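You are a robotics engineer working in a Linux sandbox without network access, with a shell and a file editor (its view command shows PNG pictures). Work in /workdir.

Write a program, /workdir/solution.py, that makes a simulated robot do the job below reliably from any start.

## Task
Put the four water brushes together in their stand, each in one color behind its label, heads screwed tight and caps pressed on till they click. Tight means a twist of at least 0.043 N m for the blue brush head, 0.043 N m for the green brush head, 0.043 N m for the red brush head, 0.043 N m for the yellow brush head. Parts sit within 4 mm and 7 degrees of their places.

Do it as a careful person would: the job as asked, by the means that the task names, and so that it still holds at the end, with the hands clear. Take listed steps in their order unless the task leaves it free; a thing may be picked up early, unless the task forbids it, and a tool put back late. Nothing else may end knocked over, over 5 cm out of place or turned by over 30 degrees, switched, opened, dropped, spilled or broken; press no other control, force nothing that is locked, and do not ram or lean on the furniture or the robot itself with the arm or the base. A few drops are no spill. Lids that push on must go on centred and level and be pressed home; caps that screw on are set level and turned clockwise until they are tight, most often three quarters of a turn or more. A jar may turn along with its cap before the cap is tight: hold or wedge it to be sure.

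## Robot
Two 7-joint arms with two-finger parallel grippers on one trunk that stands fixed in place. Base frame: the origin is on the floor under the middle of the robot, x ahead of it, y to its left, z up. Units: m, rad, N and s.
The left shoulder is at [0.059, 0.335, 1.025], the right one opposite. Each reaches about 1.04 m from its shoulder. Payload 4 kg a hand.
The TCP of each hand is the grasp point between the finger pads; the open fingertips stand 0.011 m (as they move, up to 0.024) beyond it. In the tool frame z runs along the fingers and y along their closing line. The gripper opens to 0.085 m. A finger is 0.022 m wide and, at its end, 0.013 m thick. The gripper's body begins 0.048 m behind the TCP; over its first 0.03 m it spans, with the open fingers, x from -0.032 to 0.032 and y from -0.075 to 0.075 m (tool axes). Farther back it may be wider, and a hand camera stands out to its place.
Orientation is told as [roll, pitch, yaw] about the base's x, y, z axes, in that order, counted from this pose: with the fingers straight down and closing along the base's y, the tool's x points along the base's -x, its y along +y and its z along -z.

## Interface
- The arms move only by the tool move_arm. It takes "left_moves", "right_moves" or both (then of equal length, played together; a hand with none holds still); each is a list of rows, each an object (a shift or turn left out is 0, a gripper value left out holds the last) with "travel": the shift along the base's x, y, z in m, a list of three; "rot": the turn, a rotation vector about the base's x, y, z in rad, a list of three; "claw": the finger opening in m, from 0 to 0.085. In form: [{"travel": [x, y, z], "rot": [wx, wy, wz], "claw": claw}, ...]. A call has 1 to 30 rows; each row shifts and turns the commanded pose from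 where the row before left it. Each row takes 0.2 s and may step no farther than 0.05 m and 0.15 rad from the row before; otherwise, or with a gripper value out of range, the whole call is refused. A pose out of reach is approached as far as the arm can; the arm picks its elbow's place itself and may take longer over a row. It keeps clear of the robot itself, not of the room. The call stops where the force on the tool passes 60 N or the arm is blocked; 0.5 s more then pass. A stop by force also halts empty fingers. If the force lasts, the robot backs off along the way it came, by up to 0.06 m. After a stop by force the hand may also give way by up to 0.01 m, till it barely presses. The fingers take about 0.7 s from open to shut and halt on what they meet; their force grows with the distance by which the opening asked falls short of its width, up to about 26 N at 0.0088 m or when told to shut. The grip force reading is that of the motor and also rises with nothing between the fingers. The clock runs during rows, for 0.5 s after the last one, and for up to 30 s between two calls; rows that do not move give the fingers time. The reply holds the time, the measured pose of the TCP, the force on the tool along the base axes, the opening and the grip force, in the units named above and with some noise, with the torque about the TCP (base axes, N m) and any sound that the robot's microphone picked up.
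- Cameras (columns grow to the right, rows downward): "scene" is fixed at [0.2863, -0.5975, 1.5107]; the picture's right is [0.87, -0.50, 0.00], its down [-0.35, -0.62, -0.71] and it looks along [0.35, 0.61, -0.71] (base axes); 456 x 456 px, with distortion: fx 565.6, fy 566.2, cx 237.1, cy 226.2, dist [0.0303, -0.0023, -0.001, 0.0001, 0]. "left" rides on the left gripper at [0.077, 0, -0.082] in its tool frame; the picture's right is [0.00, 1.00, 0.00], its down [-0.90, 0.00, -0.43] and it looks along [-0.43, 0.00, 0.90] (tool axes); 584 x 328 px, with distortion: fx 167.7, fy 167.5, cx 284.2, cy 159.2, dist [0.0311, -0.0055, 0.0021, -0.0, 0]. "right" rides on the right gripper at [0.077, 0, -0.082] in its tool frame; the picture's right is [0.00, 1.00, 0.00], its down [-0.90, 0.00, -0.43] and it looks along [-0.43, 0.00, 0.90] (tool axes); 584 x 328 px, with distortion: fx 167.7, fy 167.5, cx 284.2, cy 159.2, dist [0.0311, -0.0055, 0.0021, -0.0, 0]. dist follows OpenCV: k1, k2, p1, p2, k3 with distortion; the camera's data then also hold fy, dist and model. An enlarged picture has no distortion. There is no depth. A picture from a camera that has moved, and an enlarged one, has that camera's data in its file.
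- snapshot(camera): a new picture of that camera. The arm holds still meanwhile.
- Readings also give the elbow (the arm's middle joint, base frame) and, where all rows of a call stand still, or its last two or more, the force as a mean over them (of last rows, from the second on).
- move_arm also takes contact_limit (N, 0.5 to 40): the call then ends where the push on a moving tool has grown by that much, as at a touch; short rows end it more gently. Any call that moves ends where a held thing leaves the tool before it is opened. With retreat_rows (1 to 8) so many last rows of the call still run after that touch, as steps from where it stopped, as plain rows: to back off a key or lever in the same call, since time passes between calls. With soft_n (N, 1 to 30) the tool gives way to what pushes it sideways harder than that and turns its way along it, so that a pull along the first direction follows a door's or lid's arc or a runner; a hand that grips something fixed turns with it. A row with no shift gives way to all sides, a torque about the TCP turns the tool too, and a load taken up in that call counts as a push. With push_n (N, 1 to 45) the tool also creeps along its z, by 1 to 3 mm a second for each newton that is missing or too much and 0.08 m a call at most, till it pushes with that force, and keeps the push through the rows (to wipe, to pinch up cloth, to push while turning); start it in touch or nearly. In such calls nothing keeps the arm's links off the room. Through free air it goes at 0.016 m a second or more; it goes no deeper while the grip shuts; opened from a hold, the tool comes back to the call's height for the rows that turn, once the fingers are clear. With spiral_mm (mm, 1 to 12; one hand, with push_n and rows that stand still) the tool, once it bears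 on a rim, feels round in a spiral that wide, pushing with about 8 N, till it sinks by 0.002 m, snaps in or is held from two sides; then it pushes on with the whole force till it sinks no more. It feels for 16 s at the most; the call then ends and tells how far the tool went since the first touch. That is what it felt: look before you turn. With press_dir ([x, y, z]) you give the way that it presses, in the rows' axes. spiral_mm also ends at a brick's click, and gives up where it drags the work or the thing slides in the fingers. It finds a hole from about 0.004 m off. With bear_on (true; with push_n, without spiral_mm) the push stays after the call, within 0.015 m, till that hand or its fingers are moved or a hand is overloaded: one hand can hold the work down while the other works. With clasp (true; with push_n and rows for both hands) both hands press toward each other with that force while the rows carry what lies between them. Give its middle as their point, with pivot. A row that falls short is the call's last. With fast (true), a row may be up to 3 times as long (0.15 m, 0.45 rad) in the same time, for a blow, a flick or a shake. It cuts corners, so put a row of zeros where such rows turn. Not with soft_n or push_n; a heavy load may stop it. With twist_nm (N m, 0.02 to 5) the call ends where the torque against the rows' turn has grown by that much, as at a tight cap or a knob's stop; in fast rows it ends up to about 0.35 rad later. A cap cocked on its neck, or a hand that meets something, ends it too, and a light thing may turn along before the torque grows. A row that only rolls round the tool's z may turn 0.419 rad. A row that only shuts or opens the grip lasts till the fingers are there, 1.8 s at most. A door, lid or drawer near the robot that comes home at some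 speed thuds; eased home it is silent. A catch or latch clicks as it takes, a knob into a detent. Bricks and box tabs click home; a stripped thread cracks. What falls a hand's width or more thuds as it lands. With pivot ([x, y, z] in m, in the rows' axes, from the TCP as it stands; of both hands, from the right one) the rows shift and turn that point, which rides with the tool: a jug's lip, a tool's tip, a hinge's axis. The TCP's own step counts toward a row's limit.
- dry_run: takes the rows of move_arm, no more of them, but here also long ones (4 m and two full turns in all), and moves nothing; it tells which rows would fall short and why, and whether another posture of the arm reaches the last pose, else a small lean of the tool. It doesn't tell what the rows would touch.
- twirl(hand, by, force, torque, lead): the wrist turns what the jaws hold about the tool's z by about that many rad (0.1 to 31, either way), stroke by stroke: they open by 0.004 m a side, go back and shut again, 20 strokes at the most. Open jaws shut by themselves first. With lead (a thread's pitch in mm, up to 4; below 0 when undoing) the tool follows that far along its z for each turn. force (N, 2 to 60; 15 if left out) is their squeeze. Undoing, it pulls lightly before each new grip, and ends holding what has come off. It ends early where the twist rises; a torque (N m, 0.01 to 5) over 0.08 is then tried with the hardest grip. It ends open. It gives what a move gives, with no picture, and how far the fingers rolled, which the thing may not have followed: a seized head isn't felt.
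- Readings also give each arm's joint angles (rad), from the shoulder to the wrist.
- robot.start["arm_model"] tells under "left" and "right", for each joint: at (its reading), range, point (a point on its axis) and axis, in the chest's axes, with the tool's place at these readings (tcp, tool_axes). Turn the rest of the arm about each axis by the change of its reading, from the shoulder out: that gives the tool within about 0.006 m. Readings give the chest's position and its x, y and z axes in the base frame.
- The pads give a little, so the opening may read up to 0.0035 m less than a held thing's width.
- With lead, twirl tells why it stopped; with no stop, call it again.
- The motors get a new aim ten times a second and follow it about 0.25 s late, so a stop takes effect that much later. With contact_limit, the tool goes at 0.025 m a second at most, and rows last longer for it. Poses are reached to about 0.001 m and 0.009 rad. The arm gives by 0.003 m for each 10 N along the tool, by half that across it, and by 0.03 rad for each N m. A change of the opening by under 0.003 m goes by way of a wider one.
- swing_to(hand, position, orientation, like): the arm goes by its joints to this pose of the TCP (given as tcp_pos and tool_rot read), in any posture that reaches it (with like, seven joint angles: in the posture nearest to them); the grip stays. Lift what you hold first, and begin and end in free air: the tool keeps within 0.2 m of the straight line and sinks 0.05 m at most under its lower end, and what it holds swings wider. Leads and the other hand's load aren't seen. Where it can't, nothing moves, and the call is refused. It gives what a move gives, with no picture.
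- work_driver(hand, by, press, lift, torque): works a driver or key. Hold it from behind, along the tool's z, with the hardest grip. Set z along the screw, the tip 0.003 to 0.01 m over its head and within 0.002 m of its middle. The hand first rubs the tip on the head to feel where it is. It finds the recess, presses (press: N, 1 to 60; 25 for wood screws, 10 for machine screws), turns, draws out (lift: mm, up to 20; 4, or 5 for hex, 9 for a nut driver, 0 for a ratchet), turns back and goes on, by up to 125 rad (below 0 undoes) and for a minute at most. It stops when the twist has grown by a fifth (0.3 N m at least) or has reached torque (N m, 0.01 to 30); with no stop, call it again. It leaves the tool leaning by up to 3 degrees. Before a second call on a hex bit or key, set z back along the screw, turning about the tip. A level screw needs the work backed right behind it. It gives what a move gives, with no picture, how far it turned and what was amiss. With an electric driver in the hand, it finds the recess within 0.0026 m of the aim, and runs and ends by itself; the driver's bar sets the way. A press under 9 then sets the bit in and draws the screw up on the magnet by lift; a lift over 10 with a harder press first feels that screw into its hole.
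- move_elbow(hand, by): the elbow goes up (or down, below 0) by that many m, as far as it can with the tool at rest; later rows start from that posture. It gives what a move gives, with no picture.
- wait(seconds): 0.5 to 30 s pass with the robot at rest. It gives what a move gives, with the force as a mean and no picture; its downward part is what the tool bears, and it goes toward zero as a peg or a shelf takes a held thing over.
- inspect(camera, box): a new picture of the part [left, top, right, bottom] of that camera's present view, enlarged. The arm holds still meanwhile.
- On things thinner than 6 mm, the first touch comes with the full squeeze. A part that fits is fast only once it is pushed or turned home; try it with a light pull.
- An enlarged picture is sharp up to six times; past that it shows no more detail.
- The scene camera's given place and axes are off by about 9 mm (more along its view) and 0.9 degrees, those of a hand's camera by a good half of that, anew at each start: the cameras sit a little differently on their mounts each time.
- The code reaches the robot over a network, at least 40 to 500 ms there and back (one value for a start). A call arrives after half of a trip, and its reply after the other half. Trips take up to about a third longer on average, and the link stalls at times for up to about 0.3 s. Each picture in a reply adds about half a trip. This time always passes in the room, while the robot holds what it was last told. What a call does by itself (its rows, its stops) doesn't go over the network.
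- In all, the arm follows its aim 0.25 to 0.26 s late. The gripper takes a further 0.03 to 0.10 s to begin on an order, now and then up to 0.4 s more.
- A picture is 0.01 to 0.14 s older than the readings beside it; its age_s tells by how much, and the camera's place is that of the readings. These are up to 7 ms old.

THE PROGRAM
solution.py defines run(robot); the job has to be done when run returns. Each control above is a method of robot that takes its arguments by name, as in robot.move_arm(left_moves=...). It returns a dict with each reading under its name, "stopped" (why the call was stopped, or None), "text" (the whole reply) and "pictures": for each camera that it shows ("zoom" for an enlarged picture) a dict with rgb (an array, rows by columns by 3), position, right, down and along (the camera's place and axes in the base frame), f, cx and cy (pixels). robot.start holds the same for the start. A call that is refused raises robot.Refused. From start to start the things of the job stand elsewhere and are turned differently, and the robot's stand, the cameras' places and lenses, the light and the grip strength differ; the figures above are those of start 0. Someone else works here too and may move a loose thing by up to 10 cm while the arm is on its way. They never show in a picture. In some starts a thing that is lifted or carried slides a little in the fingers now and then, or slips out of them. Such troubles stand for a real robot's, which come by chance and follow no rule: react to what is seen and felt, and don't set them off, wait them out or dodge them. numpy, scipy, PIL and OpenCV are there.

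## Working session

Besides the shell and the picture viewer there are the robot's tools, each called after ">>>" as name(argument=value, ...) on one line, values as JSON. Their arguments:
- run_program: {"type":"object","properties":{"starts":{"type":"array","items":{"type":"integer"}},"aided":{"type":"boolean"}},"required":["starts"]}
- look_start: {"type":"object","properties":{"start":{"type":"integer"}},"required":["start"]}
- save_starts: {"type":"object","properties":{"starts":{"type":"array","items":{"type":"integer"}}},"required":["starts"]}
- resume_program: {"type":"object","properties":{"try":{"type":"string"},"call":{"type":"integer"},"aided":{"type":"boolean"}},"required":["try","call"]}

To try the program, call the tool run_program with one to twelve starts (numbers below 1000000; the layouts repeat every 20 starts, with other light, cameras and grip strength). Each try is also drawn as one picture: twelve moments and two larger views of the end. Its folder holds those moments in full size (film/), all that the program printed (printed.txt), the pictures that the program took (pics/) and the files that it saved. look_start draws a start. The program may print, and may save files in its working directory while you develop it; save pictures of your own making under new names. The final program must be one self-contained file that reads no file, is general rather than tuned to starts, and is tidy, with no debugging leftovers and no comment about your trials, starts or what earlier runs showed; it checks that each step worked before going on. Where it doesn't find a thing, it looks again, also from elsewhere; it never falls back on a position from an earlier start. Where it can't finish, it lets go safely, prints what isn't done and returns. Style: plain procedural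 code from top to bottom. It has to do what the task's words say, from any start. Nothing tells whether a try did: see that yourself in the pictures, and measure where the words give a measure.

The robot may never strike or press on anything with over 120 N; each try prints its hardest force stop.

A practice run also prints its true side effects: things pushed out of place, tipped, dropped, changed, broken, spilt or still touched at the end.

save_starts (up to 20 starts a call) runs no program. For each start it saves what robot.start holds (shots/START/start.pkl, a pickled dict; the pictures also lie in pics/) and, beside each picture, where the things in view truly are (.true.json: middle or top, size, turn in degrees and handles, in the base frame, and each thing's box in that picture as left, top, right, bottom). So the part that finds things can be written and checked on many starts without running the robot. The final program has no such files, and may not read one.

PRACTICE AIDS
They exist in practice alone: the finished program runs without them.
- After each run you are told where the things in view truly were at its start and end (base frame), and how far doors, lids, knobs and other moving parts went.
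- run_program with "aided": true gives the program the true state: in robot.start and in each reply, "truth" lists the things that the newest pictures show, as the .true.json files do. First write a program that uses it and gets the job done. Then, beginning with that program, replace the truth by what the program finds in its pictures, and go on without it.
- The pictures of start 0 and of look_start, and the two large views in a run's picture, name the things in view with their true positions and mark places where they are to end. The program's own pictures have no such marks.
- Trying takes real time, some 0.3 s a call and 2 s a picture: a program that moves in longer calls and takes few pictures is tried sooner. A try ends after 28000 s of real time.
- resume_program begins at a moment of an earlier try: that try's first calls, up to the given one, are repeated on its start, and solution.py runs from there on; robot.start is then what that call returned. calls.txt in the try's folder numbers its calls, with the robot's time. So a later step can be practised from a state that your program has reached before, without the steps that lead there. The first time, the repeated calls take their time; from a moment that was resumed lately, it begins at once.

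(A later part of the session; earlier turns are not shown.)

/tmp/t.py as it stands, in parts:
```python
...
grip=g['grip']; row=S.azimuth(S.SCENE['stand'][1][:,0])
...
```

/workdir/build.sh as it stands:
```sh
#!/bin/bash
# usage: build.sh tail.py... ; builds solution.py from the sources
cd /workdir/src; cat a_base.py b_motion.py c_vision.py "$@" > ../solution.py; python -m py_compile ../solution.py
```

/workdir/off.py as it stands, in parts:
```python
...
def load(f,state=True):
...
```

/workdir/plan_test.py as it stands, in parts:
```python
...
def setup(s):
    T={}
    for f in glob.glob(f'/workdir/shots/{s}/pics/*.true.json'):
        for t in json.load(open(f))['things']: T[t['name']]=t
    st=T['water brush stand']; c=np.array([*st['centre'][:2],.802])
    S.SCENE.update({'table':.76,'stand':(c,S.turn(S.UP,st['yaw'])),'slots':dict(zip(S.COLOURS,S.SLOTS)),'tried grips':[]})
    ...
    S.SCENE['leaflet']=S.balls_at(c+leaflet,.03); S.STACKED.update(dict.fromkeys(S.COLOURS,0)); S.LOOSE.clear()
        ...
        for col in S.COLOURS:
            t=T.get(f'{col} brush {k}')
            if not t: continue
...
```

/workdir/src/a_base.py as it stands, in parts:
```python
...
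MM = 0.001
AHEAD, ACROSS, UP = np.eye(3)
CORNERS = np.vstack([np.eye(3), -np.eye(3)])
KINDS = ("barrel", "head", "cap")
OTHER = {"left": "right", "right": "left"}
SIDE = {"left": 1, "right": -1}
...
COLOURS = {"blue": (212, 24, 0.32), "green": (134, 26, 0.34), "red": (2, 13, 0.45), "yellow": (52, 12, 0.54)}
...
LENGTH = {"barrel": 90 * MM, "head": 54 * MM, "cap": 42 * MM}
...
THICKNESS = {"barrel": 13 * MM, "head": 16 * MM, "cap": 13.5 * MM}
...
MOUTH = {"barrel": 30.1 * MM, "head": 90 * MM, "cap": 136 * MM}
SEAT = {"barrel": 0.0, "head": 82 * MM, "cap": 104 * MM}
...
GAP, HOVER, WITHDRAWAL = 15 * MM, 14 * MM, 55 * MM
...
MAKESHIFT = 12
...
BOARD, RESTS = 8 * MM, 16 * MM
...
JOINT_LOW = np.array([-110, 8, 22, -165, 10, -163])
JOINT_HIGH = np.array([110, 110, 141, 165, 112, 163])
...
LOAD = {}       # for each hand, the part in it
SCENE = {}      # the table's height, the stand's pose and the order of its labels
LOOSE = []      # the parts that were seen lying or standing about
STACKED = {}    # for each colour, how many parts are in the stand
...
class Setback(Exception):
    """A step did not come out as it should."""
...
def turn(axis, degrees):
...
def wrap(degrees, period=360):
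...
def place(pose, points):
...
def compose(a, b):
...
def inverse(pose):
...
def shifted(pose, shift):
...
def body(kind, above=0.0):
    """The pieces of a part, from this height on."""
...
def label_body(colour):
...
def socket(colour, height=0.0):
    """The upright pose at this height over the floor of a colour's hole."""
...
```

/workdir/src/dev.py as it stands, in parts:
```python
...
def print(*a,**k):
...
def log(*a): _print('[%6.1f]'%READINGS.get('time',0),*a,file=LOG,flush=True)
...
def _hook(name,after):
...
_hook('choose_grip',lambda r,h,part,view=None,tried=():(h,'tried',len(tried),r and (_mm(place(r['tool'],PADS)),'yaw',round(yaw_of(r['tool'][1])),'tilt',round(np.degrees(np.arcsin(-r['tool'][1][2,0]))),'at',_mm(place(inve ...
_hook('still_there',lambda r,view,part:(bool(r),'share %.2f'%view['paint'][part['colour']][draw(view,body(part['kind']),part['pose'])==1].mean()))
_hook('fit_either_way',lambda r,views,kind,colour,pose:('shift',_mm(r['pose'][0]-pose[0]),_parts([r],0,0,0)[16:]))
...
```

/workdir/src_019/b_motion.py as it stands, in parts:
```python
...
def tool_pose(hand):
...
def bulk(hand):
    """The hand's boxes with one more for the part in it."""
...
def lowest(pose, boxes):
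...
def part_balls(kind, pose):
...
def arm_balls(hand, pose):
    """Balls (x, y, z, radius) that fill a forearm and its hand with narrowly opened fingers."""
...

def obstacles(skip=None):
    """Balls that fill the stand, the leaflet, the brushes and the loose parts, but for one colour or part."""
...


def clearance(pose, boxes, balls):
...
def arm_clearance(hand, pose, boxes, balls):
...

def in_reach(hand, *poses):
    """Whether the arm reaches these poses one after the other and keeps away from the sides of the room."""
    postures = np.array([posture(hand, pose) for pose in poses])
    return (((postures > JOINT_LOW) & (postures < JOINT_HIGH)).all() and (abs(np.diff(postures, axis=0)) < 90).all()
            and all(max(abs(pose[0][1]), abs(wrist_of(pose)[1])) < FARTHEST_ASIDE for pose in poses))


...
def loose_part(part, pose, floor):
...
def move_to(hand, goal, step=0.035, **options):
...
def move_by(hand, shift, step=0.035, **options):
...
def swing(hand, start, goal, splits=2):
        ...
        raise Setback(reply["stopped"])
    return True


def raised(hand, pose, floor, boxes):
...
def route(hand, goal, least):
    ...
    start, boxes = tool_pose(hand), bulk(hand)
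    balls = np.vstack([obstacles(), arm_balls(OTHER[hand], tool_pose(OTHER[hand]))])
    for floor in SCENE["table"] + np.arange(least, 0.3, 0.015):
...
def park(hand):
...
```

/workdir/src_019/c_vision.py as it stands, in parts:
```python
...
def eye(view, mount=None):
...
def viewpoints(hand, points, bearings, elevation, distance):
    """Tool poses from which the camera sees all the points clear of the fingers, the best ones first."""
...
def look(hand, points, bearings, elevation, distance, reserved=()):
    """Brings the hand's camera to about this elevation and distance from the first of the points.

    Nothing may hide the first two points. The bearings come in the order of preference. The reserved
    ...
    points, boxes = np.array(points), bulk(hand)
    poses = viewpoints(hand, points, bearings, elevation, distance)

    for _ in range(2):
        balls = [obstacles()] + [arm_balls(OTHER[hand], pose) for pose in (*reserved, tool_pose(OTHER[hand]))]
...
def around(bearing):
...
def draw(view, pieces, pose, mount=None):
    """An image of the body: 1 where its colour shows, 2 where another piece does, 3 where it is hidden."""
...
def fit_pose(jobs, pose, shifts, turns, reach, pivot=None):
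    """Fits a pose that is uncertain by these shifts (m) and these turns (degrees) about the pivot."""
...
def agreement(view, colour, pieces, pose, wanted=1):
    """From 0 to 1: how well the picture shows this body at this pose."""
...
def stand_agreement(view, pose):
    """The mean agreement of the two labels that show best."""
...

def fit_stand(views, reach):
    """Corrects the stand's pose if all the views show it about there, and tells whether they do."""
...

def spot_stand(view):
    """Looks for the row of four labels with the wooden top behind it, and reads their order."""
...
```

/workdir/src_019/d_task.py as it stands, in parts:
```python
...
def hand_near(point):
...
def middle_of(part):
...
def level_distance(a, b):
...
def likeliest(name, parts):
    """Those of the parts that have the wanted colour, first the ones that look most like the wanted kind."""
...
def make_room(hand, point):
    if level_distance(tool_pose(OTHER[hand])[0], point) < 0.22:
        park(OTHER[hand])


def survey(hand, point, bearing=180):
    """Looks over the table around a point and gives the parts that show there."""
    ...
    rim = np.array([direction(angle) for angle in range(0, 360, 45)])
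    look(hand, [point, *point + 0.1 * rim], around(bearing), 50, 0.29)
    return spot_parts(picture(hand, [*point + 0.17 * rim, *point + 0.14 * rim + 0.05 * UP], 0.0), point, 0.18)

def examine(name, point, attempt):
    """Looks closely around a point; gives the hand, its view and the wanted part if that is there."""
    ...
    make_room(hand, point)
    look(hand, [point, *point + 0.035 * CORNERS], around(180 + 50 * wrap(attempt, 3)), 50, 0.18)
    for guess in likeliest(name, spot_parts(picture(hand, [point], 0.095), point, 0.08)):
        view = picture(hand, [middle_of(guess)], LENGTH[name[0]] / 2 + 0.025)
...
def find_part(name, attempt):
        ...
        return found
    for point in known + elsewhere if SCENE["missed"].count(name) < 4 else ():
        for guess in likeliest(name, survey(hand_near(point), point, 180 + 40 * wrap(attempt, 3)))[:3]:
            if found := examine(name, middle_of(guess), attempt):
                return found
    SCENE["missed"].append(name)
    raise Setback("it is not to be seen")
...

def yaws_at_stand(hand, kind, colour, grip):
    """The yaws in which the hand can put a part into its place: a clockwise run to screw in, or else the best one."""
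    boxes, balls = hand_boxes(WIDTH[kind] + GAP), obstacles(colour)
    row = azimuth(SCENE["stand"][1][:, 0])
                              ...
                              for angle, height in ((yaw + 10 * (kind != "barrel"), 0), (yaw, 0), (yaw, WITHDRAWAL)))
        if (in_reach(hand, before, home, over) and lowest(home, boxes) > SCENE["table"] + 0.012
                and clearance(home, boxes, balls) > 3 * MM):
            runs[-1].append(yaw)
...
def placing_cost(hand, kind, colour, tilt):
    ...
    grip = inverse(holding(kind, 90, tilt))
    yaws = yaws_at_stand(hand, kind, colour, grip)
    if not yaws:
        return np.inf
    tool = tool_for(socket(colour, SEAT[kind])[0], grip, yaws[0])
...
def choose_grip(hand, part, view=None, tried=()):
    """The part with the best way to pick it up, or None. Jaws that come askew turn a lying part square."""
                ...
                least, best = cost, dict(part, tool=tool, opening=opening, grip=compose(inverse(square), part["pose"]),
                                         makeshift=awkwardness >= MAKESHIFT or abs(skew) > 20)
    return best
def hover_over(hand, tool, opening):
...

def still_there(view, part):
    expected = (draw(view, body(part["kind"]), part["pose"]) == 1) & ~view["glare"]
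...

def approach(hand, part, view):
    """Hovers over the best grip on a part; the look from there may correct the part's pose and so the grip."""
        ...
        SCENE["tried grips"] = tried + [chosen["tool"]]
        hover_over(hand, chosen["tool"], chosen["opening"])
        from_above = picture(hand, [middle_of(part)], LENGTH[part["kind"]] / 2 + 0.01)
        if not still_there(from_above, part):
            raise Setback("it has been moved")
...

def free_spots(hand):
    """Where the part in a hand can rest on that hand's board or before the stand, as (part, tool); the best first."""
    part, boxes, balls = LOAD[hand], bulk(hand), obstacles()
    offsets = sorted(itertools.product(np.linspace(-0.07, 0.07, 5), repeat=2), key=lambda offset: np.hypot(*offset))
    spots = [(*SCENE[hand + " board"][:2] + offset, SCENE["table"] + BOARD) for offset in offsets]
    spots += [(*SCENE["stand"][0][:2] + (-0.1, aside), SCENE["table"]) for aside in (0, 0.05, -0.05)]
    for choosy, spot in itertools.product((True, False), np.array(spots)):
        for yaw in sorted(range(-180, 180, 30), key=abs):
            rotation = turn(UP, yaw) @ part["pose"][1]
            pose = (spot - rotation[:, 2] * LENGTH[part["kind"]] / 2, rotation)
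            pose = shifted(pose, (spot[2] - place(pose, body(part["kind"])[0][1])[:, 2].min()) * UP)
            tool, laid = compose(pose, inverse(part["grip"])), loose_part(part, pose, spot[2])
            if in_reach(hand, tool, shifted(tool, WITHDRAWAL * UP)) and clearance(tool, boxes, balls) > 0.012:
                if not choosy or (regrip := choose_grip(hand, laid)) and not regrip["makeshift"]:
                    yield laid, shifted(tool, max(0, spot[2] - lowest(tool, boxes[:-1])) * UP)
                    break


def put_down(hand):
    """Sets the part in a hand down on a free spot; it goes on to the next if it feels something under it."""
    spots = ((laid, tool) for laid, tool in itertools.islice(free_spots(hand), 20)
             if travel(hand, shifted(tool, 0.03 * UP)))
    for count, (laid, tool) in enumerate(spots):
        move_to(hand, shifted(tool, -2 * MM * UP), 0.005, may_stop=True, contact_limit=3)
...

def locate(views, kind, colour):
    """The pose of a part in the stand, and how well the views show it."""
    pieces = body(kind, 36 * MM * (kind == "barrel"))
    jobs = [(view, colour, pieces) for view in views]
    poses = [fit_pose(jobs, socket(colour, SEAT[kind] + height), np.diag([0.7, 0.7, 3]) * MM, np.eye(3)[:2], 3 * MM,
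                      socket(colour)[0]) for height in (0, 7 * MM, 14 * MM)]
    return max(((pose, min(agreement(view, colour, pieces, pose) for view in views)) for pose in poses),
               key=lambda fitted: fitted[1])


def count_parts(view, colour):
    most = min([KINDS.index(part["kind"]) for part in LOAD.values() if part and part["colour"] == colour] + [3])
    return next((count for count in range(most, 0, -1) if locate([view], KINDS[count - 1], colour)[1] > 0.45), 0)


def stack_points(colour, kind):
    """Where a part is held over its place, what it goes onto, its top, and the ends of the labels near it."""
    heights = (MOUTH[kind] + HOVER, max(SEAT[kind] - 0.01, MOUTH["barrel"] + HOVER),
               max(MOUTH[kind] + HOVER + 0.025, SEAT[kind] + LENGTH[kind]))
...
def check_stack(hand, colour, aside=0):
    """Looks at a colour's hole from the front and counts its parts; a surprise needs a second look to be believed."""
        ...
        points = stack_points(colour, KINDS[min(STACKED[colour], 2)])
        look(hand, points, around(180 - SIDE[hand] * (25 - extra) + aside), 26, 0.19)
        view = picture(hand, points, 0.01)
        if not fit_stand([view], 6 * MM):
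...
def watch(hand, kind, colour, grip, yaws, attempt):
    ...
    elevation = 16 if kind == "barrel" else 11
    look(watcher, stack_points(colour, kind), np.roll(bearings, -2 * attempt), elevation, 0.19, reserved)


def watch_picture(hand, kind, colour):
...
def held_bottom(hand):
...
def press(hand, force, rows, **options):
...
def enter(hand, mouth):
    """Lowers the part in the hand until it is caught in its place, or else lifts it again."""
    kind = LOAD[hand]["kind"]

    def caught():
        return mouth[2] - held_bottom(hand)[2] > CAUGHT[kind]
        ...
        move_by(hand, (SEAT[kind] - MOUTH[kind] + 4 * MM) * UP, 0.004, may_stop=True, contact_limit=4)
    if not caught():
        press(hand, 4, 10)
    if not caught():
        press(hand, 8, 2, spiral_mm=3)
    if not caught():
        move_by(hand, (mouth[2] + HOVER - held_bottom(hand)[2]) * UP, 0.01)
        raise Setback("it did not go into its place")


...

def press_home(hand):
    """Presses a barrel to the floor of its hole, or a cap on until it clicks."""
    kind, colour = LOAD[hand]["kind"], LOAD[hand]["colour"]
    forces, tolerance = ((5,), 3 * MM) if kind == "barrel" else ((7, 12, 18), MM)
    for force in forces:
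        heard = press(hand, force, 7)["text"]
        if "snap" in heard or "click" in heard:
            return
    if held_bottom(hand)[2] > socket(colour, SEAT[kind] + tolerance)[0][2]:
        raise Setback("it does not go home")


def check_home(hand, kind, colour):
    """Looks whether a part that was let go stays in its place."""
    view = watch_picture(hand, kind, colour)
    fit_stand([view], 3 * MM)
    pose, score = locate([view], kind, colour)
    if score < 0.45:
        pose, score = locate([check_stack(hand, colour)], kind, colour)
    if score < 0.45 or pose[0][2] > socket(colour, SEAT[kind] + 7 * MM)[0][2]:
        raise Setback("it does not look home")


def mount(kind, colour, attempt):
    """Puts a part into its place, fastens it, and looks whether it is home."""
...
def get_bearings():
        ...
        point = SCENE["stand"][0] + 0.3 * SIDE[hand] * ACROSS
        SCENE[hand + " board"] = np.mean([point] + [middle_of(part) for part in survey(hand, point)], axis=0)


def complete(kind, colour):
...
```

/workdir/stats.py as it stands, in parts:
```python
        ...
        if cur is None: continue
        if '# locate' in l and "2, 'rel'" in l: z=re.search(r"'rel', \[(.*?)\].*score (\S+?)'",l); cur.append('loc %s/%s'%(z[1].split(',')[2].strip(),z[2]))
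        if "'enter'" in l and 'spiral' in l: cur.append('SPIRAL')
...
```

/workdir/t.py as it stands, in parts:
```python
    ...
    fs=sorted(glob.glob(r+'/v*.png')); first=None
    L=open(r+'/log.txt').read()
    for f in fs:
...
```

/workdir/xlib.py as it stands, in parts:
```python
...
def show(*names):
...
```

```bash
cd /workdir; cat >> ed.py <<'E'
def _where(path,old):
    if old in open(path).read(): return path
    hits=[p for p in (a,b,c,d) if old in open(p).read()]
    assert len(hits)==1,(hits,old[:70]); return hits[0]
_sub,_cut=sub,cut
def sub(path,old,new,count=1): _sub(_where(path,old),old,new,count)
def cut(path,start,end,new): _cut(_where(path,start),start,end,new)
E
cat > e.py <<'E'
from ed import *
sub(a,'''def in_reach(hand, *poses):''','''def in_reach(hand, *poses, spare=0):''')
sub(a,'''    return (((postures > JOINT_LOW) & (postures < JOINT_HIGH)).all() and (abs(np.diff(postures, axis=0)) < 90).all()
''','''    return (((postures > JOINT_LOW + spare) & (postures < JOINT_HIGH - spare)).all()
            and (abs(np.diff(postures, axis=0)) < 90).all()
''')
sub(b,"np.vstack([obstacles(), arm_balls(OTHER[hand], tool_pose(OTHER[hand]))])","np.vstack([obstacles(), other_arm(hand)])")
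sub(a,'''def obstacles(skip=None):''','''def other_arm(hand):
    return arm_balls(OTHER[hand], tool_pose(OTHER[hand]))


def obstacles(skip=None):''')
sub(c,'''    """Brings the hand's camera to about this elevation and distance from the first of the points.
''','''    """Brings the camera to about this elevation and distance from the first point; tells whether it got there.
''')
sub(c,'''    poses = viewpoints(hand, points, bearings, elevation, distance)

    for _ in range(2):''','''    poses = viewpoints(hand, points, bearings, elevation, distance)
    for _ in range(2):''')
sub(c,'''            return
        park(OTHER[hand])
    raise Setback(f"the {hand} camera finds no place to look from")''','''            return True
        park(OTHER[hand])
    return False''')
sub(d,'''    look(hand, [point, *point + 0.1 * rim], around(bearing), 50, 0.29)
''','''    if not look(hand, [point, point, *point + 0.1 * rim], around(bearing), 50, 0.29):
        return []
''')
sub(d,'''    look(hand, [point, *point + 0.035 * CORNERS], around(180 + 50 * wrap(attempt, 3)), 50, 0.18)
''','''    if not look(hand, [point, point, *point + 0.035 * CORNERS], around(180 + 50 * wrap(attempt, 3)), 50, 0.18):
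        return None
''')
sub(d,'''        look(hand, points, around(180 - SIDE[hand] * (25 - extra) + aside), 26, 0.19)
''','''        if not look(hand, points, around(180 - SIDE[hand] * (25 - extra) + aside), 26, 0.19):
            continue
''')
sub(d,'''    look(watcher, stack_points(colour, kind), np.roll(bearings, -2 * attempt), elevation, 0.19, reserved)
''','''    if not look(watcher, stack_points(colour, kind), np.roll(bearings, -2 * attempt), elevation, 0.19, reserved):
        raise Setback(f"the {watcher} camera finds no place to watch from")
''')
sub(d,'''    for point in known + elsewhere if SCENE["missed"].count(name) < 4 else ():
        for guess in likeliest(name, survey(hand_near(point), point, 180 + 40 * wrap(attempt, 3)))[:3]:
            if found := examine(name, middle_of(guess), attempt):
                return found
''','''    examined = []
    for point in known + elsewhere if SCENE["missed"].count(name) < 4 else ():
        for guess in likeliest(name, survey(hand_near(point), point, 180 + 40 * wrap(attempt, 3)))[:3]:
            if all(level_distance(middle_of(guess), old) > 0.02 for old in examined):
                examined.append(middle_of(guess))
                if found := examine(name, middle_of(guess), attempt):
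                    return found
''')
sub(d,'''def yaws_at_stand(hand, kind, colour, grip):
    """The yaws in which the hand can put a part into its place: a clockwise run to screw in, or else the best one."""
''','''def yaws_at_stand(hand, kind, colour, grip, spare=0):
    """The yaws in which the hand can put a part into its place: a clockwise run to screw in, or else the best one.

    So many degrees of each joint, and so many millimetres around the hand, are kept spare.
    """
''')
sub(d,'''        if (in_reach(hand, before, home, over) and lowest(home, boxes) > SCENE["table"] + 0.012
                and clearance(home, boxes, balls) > 3 * MM):''','''        room = min(clearance(home, boxes, balls), lowest(home, boxes) - SCENE["table"] - 9 * MM)
        if room > (3 + spare) * MM and in_reach(hand, before, home, over, spare=spare):''')
sub(d,'''    yaws = yaws_at_stand(hand, kind, colour, grip)
    if not yaws:
        return np.inf''','''    yaws = yaws_at_stand(hand, kind, colour, grip, spare=2)
    if not yaws:
        return np.inf''')
sub(d,'''        hover_over(hand, chosen["tool"], chosen["opening"])
        from_above''','''        if arm_clearance(hand, chosen["tool"], bulk(hand), other_arm(hand)) < 0.04:
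            park(OTHER[hand])
        hover_over(hand, chosen["tool"], chosen["opening"])
        from_above''')
sub(d,'''                                         makeshift=awkwardness >= MAKESHIFT or abs(skew) > 20)''','''                                         makeshift=awkwardness >= MAKESHIFT or abs(skew) > 20,
                                         easy=awkwardness < MAKESHIFT and skew == 0 and room > 0.008)''')
cut(d,'def free_spots(hand):','def put_down(hand):','''def free_spots(hand):
    """Where the part in a hand can rest on that hand's board or before the stand, as (part, tool).

    First come the spots away from the pegs and rests that the parts were found on, with an easy grip.
    """
    part, boxes, balls = LOAD[hand], bulk(hand), np.vstack([obstacles(), other_arm(hand)])
    offsets = sorted(itertools.product(np.linspace(-0.075, 0.075, 7), repeat=2), key=lambda offset: np.hypot(*offset))
    spots = [(*SCENE[hand + " board"][:2] + offset, SCENE["table"] + BOARD) for offset in offsets]
    spots += [(*SCENE["stand"][0][:2] + (-0.1, aside), SCENE["table"]) for aside in (0, 0.05, -0.05)]
    for choosy, spot in itertools.product((True, False), np.array(spots)):
        for yaw in sorted(range(-180, 180, 30), key=abs):
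            rotation = turn(UP, yaw) @ part["pose"][1]
            pose = (spot - rotation[:, 2] * LENGTH[part["kind"]] / 2, rotation)
            pose = shifted(pose, (spot[2] - place(pose, body(part["kind"])[0][1])[:, 2].min()) * UP)
            tool, laid = compose(pose, inverse(part["grip"])), loose_part(part, pose, spot[2])
            if (in_reach(hand, tool, shifted(tool, WITHDRAWAL * UP)) and arm_clearance(hand, tool, boxes, balls) > 0.012
                    and (not choosy or clearance(tool, boxes[-1:], SCENE["first places"]) > 0.012
                         and (regrip := choose_grip(hand, laid)) and regrip["easy"])):
                yield laid, shifted(tool, max(0, spot[2] - lowest(tool, boxes[:-1])) * UP)
                break


''')
sub(d,'''        SCENE[hand + " board"] = np.mean([point] + [middle_of(part) for part in survey(hand, point)], axis=0)
''','''        SCENE[hand + " board"] = np.mean([point] + [middle_of(part) for part in survey(hand, point)], axis=0)
    SCENE["first places"] = obstacles()
''')
cut(d,'def locate(views, kind, colour):','def count_parts','''def locate(views, kind, colour):
    """The pose of a part in the stand, and how well the views show it."""
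    fits = []
    for height in (0, 7 * MM, 14 * MM):
        pieces = body(kind, (MOUTH[kind] - height) * (kind == "barrel"))
        pose = fit_pose([(view, colour, pieces) for view in views], socket(colour, SEAT[kind] + height),
                        np.diag([0.7, 0.7, 2]) * MM, np.eye(3)[:2], 3 * MM, socket(colour)[0])
        fits.append((pose, np.mean([agreement(view, colour, pieces, pose) for view in views])))
    return max(fits, key=lambda fitted: fitted[1])


def height_in_stand(view, kind, colour):
    """How far a part is over its seat; not a number if it does not show."""
    pose, score = locate([view], kind, colour)
    return pose[0][2] - socket(colour, SEAT[kind])[0][2] if score > 0.45 else np.nan


''')
cut(c,'def fit_stand(views, reach):','def spot_stand','''def colour_share(view, bodies, pose):
    """The share of what is to be seen of these (colour, pieces) that has its colour."""
    values = np.concatenate([view["paint"][colour][(draw(view, pieces, pose) == 1) & ~view["glare"]]
                             for colour, pieces in bodies])
    return (values.sum() + 20) / (len(values) + 20)


def fit_stand(views, reach):
    """Corrects the stand's pose if the first view shows it about there and no other denies it; tells whether so."""
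    labels = [(colour, label_body(colour)) for colour in COLOURS]
    pose = fit_pose([(view, *label) for view in views for label in labels], SCENE["stand"], reach * np.eye(3)[:2],
                    4 * UP, reach)
    if stand_agreement(views[0], pose) < 0.45 or any(colour_share(view, labels, pose) < 0.4 for view in views[1:]):
        return False
    SCENE["stand"] = pose
    return True


''')
cut(d,'def still_there(view, part):','def approach','')
sub(d,'''        if not still_there(from_above, part):''','''        if colour_share(from_above, [(part["colour"], body(part["kind"]))], part["pose"]) < 0.35:''')
sub(d,'''    kind = LOAD[hand]["kind"]

    def caught():''','''    kind, colour = LOAD[hand]["kind"], LOAD[hand]["colour"]

    def caught():''')
sub(d,'''    if not caught():
        move_by(hand, (mouth[2] + HOVER - held_bottom(hand)[2]) * UP, 0.01)
        raise Setback("it did not go into its place")
''','''    if not caught():
        sunk = tool_pose(hand)
        move_by(hand, (mouth[2] + HOVER - held_bottom(hand)[2]) * UP, 0.005)
        # A head that takes its barrel along is on the thread after all.
        if not (kind == "head" and height_in_stand(watch_picture(hand, kind, colour), "barrel", colour) > HOVER / 2):
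            raise Setback("it did not go into its place")
        move_to(hand, sunk, 0.004, may_stop=True, contact_limit=4)
''')
cut(d,'def press_home(hand):','def mount(','''def press_home(hand):
    """Presses a barrel to the floor of its hole, or a cap on until it clicks."""
    kind, colour = LOAD[hand]["kind"], LOAD[hand]["colour"]
    for force in (5, 6, 6, 7) if kind == "barrel" else (7, 12, 18):
        heard = press(hand, force, 7)["text"]
        height = held_bottom(hand)[2] - socket(colour, SEAT[kind])[0][2]
        if "snap" in heard or "click" in heard or kind == "barrel" and height < 3 * MM:
            return
    if height > MM:
        raise Setback("it does not go home")


def check_home(hand, kind, colour):
    """Looks whether a part that was let go stays in its place."""
    view = watch_picture(hand, kind, colour)
    fit_stand([view], 3 * MM)
    if not (height_in_stand(view, kind, colour) < 6 * MM
            or height_in_stand(check_stack(hand, colour), kind, colour) < 6 * MM):
        raise Setback("it does not look home")


''')
sub(dev,'''_hook('still_there',lambda r,view,part:(bool(r),'share %.2f'%view['paint'][part['colour']][draw(view,body(part['kind']),part['pose'])==1].mean()))''','''_hook('colour_share',lambda r,view,bodies,pose:(len(bodies),round(float(r),2)))''')
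E
python e.py && ./build.sh d_task.py && time python t.py
```

```text
not ok [['019_start13/v051_aim_right', 'barrel', False, 0.86]]
lowest shares [['019_start14/v040_aim_right', 'barrel', True, 0.52], ['019_start14/v029_aim_right', 'barrel', True, 0.59], ['019_start14/v031_aim_right', 'barrel', True, 0.59], ['019_start18/v022_aim_right', 'barrel', True, 0.63], ['019_start19/v034_aim_right', 'barrel', True, 0.68], ['019_start1/v036_aim_right', 'barrel', True, 0.7]]
head dz [-1.9 -1.4 -0.4  0.1  0.5] score [0.51  0.64  0.73  0.792 0.86 ]
cap dz [-1.5 -0.8 -0.3  0.1  0.5] score [0.47  0.55  0.63  0.683 0.74 ]
real	0m49.675s
user	0m49.622s
sys	0m0.284s
```

```bash
cd /workdir; cat > e.py <<'E'
from ed import *
cut(d,'def locate(views, kind, colour):','def height_in_stand','''def locate(views, kind, colour):
    """The pose of a part in the stand, and how well the views show it; of a barrel, the upper half is used."""
    pieces = body(kind, LENGTH[kind] / 2 * (kind == "barrel"))
    jobs = [(view, colour, pieces) for view in views]
    poses = [fit_pose(jobs, socket(colour, SEAT[kind] + height), np.diag([0.7, 0.7, 2]) * MM, np.eye(3)[:2], 3 * MM,
                      socket(colour)[0]) for height in (0, 7 * MM, 14 * MM)]
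    return max(((pose, np.mean([agreement(view, colour, pieces, pose) for view in views])) for pose in poses),
               key=lambda fitted: fitted[1])


''')
sub(c,'''    """Corrects the stand's pose if the first view shows it about there and no other denies it; tells whether so."""''','''    """Corrects the stand's pose if one view shows it about there and none denies it; tells whether so."""''')
sub(c,'''    if stand_agreement(views[0], pose) < 0.45 or any(colour_share(view, labels, pose) < 0.4 for view in views[1:]):
''','''    if (max(stand_agreement(view, pose) for view in views) < 0.45
            or min(colour_share(view, labels, pose) for view in views) < 0.35):
''')
E
python e.py && ./build.sh d_task.py && time python t.py; cat > t2.py <<'E'
from off import *
# counting the parts in every look at the stand, against the truth
bad=0;n=0;pos=[];neg=[]
for f in sorted(glob.glob('runs/019_*/v*check_stack*.png')):
    v=load(f); T=v['d']['truth']
    if not S.fit_stand([v],.006): print('no stand',f); continue
    L=open(f[:f.rindex('/')]+'/log.txt').read(); i=L.index('VIEW '+f[f.rindex('/')+1:-4]); j=L.index('# locate',i)
    col=L[j:j+80].split("', '")[1]
    for k in S.KINDS:
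        t=T.get(f'{col} brush {k}'); there=bool(t) and np.linalg.norm(np.array(t['centre'][:2])-S.socket(col)[0][:2])<.004 and t['centre'][2]<.91
        above=[T.get(f'{col} brush {q}') for q in S.KINDS[S.KINDS.index(k)+1:]]
        if any(t and np.linalg.norm(np.array(t['centre'][:2])-S.socket(col)[0][:2])<.004 for t in above): continue
        (pos if there else neg).append((round(float(S.locate([v],k,col)[1]),2),k,f[5:-4]))
print(len(pos),sorted(pos)[:6]); print(len(neg),sorted(neg)[-6:])
E
time python t2.py
```

```text
not ok []
lowest shares [['019_start14/v040_aim_right', 'barrel', True, 0.52], ['019_start14/v029_aim_right', 'barrel', True, 0.59], ['019_start14/v031_aim_right', 'barrel', True, 0.59], ['019_start18/v022_aim_right', 'barrel', True, 0.63], ['019_start19/v034_aim_right', 'barrel', True, 0.68], ['019_start1/v036_aim_right', 'barrel', True, 0.7]]
head dz [-1.1 -0.4  0.   0.3  1. ] score [0.54  0.648 0.71  0.76  0.78 ]
cap dz [-1.5 -0.8 -0.3  0.1  0.5] score [0.47  0.55  0.63  0.683 0.74 ]
real	0m50.939s
user	0m50.990s
sys	0m0.208s
Traceback (most recent call last):
  File "/workdir/t2.py", line 13, in <module>
    (pos if there else neg).append((round(float(S.locate([v],k,col)[1]),2),k,f[5:-4]))
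                                                ~~~~~~~~^^^^^^^^^^^
  File "/workdir/solution.py", line 1180, in locate
    poses = [fit_pose(jobs, socket(colour, SEAT[kind] + height), np.diag([0.7, 0.7, 2]) * MM, np.eye(3)[:2], 3 * MM,
                            ~~~~~~^^^^^^^^^^^^^^^^^^^^^^^^^^^^^
  File "/workdir/solution.py", line 164, in socket
    return compose(SCENE["stand"], (np.array([SCENE["slots"][colour], HOLE_Y, height - MOUTH["barrel"]]), np.eye(3)))
                                              ~~~~~~~~~~~~~~^^^^^^^^
KeyError: "blue', 1, 'rel', [0.0, 0.0, 0.0], 'lean', [0.0, 0.0], '"

real	0m0.414s
user	0m0.526s
sys	0m0.056s
```

```bash
cd /workdir; sed -i "s/col=L\[j:j+80\].split(\"', '\")\[1\]/col=L[j:j+80].split(\"'\")[3]/" t2.py; time python t2.py
```

```text
160 [(0.44, 'barrel', '019_start7/v042_check_stack_right'), (0.46, 'head', '019_start0/v108_check_stack_right'), (0.5, 'head', '019_start12/v103_check_stack_right'), (0.54, 'head', '019_start13/v106_check_stack_right'), (0.54, 'head', '019_start19/v087_check_stack_right'), (0.55, 'barrel', '019_start12/v039_check_stack_right')]
405 [(0.17, 'head', '019_start17/v052_check_stack_right'), (0.17, 'head', '019_start18/v053_check_stack_right'), (0.3, 'barrel', '019_start13/v052_check_stack_right'), (0.38, 'head', '019_start14/v030_check_stack_right'), (0.46, 'head', '019_start19/v043_check_stack_right'), (0.49, 'cap', '019_start14/v063_check_stack_left')]
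real	1m25.195s
user	1m25.004s
sys	0m0.400s
```

```bash
cd /workdir; cat mk.sh; ./build.sh d_task.py dev.py; N=30 ./mk.sh "12 5" slip=0.15 move=0.1 slide=0.1 seed=3 2>&1 | tail -50
```

```text
#!/bin/bash
# mk.sh "starts" [options] : mock runs, two at a time
cd /workdir; export OMP_NUM_THREADS=1 OPENBLAS_NUM_THREADS=1
S="$1"; shift
echo $S | tr ' ' '\n' | xargs -P 2 -I{} sh -c "python mock.py {} $* > v/m{}.txt 2>&1"
for s in $S; do tail -n ${N:-12} v/m$s.txt | cut -c1-200; done
  dropped 838 head yellow [ 0.63  -0.084  0.768]
[ 839.9] yellow head: it left the fingers
[ 871.0] yellow head: the right hand finds no grip on it
[ 893.8] yellow head: the left hand finds no grip on it
[ 928.4] yellow head: the right hand finds no grip on it
[ 954.5] yellow head: the right hand finds no grip on it
[ 979.1] yellow head: the left hand finds no grip on it
[1013.8] yellow head: the right hand finds no grip on it
[1039.8] yellow head: the right hand finds no grip on it
[1064.4] yellow head: the left hand finds no grip on it
[1099.1] yellow head: the right hand finds no grip on it
  dropped 1182 cap green [ 0.609 -0.235  0.775]
[1187.8] green cap: it left the fingers
[1231.2] green cap: it was laid down for a better grip
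[1409.5] yellow head: the right hand finds no grip on it
[1429.0] yellow head: the right hand finds no grip on it
[1450.1] yellow head: the left hand finds no grip on it
[1484.1] yellow head: the right hand finds no grip on it
[1503.6] yellow head: the right hand finds no grip on it
[1524.8] yellow head: the left hand finds no grip on it
[1558.7] yellow head: the right hand finds no grip on it
[1578.3] yellow head: the right hand finds no grip on it
[1599.4] yellow head: the left hand finds no grip on it
[1633.4] yellow head: the right hand finds no grip on it
[1660.5] Not done: yellow head, yellow cap
MOCK 12 home 10 sim 1660 s cpu 150 s calls 890 pics 171
  dropped 1063 cap blue [ 0.645 -0.209  0.775]
[1066.8] blue cap: it left the fingers
  slid 1154
[1314.3] All four brushes are together.
MOCK 5 home 12 sim 1314 s cpu 77 s calls 781 pics 109
```

```bash
cd /workdir; ./build.sh d_task.py; python - <<'E'
import json,glob
for s in range(20):
    T={}
    for f in glob.glob(f'shots/{s}/pics/*.true.json'):
        for t in json.load(open(f))['things']: T[t['name']]=t
    g=lambda n:T.get(n,{}).get('centre',[0,0])[:2]
    if 'water brush leaflet' in T: print(s,'stand',g('water brush stand'),'leaflet',g('water brush leaflet'),T['water brush leaflet'].get('size'),T['water brush leaflet'].get('foot_top_z'),'boards',g('brush barrel board'),g('brush head board'))
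print(sorted(T))
E
cat > land.py <<'E'
import sys; from plan_test import *
rng=np.random.default_rng(1); out=[]
for s in (1,4,12,7,5):
  for stage,kind in enumerate(S.KINDS):
    setup(s); c,R=S.SCENE['stand']
    bx=np.mean([S.middle_of(p)[0] for p in S.LOOSE])
    if hasattr(S,'leaflet_at'): S.SCENE['leaflet']=S.leaflet_at(np.array([bx+.135,c[1],.76]))
    S.LOOSE[:]=[p for p in S.LOOSE if S.KINDS.index(p['kind'])>stage]
    cols=list(S.COLOURS)
    for k,col in enumerate(cols): S.STACKED[col]=stage+(k>=2)
    n=0
    while n<int(sys.argv[1]):
        p=np.array([c[0]+rng.normal(0,.07),c[1]+rng.uniform(-.19,.19),.76+S.THICKNESS[kind]/2]); Q=S.turn(S.UP,rng.uniform(0,360))@S.turn(S.AHEAD,90)
        part=dict(kind=kind,colour=cols[0],pose=(p-Q[:,2]*S.LENGTH[kind]/2,Q),floor=.76,score=1)
        b=S.part_balls(kind,part['pose']); loc=S.place(S.inverse(S.SCENE['stand']),b[:,:3])
        gap=(np.linalg.norm(np.maximum(abs(loc[:,:2])-[.125,.05],0),axis=1)-b[:,3]).min()
        if gap<0 or (b[:,0]+b[:,3]).max()>bx+.147 or p[0]<bx-.15: continue
        n+=1; t=time.time(); g=[S.choose_grip(h,part) is not None for h in S.SIDE]
        nd=any(g) or hasattr(S,'choose_push') and any(S.choose_push(h,part) is not None for h in S.SIDE)
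        out.append((s,kind,p[0]-c[0],p[1]-c[1],gap,any(g),bool(nd),time.time()-t))
for kind in S.KINDS:
    for name,f in (('front',lambda o:o[2]<0 and abs(o[3])<.125),('ends',lambda o:abs(o[3])>=.125),('behind',lambda o:o[2]>0 and abs(o[3])<.125)):
        O=[o for o in out if o[1]==kind and f(o)]; print(kind,name,len(O),'grip',sum(o[5] for o in O),'grip or push',sum(o[6] for o in O))
print('slowest',max(o[7] for o in out))
E
time python land.py 16
```

```text
0 stand [0.628, 0.061] leaflet [0.872, 0.05] [0.42, 0.193, 0.265] [0.762, 1.027] boards [0.624, 0.369] [0.628, -0.25]
1 stand [0.625, -0.061] leaflet [0.822, -0.05] [0.42, 0.193, 0.265] [0.762, 1.027] boards [0.578, 0.232] [0.572, -0.362]
3 stand [0.555, 0.009] leaflet [0.772, 0.0] [0.42, 0.193, 0.265] [0.762, 1.027] boards [0.528, 0.3] [0.525, -0.291]
4 stand [0.567, 0.012] leaflet [0.822, 0.0] [0.42, 0.193, 0.265] [0.762, 1.027] boards [0.578, 0.3] [0.578, -0.3]
6 stand [0.581, -0.06] leaflet [0.772, -0.05] [0.42, 0.193, 0.265] [0.762, 1.027] boards [0.52, 0.242] [0.529, -0.351]
7 stand [0.466, -0.039] leaflet [0.722, -0.05] [0.42, 0.193, 0.265] [0.762, 1.027] boards [0.459, 0.246] [0.478, -0.365]
10 stand [0.594, -0.013] leaflet [0.822, 0.0] [0.42, 0.193, 0.265] [0.762, 1.027] boards [0.574, 0.293] [0.578, -0.3]
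12 stand [0.56, -0.045] leaflet [0.822, -0.05] [0.42, 0.193, 0.265] [0.762, 1.027] boards [0.576, 0.264] [0.571, -0.345]
16 stand [0.612, -0.057] leaflet [0.822, -0.05] [0.42, 0.193, 0.265] [0.762, 1.027] boards [0.572, 0.26] [0.578, -0.35]
17 stand [0.597, 0.098] leaflet [0.822, 0.1] [0.42, 0.193, 0.265] [0.762, 1.027] boards [0.581, 0.408] [0.578, -0.2]
['blue brush barrel', 'blue brush cap', 'blue brush head', 'brush head board', 'empty half pan', 'green brush barrel', 'green brush cap', 'green brush head', 'red brush barrel', 'red brush cap', 'red brush head', 'water brush stand', 'watercolour set lid', 'yellow brush barrel', 'yellow brush cap', 'yellow brush head']
barrel front 16 grip 16 grip or push 16
barrel ends 53 grip 50 grip or push 50
barrel behind 11 grip 6 grip or push 6
head front 16 grip 14 grip or push 14
head ends 53 grip 48 grip or push 48
head behind 11 grip 3 grip or push 3
cap front 16 grip 16 grip or push 16
cap ends 50 grip 50 grip or push 50
cap behind 14 grip 8 grip or push 8
slowest 1.7789802551269531
real	2m52.404s
user	2m52.467s
sys	0m0.044s
```

```bash
cd /workdir; ls; wc -l src/*.py solution.py; cat build.sh
```

```text
__pycache__
build.sh
cal.py
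cal2.py
e.py
ed.py
land.py
lg.sh
mk.sh
mock.py
mont.py
off.py
pics
plan_test.py
refit_test.py
runs
shots
slips.py
solution.py
src
src_014
src_015
src_018
src_019
start0
stats.py
surv_test.py
t.py
t2.py
tl.sh
v
watch2.py
watch_test.py
xlib.py
   164 src/a_base.py
   279 src/b_motion.py
   371 src/c_vision.py
   691 src/d_task.py
    85 src/dev.py
    27 src/z_collect.py
    54 src/z_swing.py
    18 src/z_test.py
  1505 solution.py
  3194 total
#!/bin/bash
# usage: build.sh tail.py... ; builds solution.py from the sources
cd /workdir/src; cat a_base.py b_motion.py c_vision.py "$@" > ../solution.py; python -m py_compile ../solution.py
```

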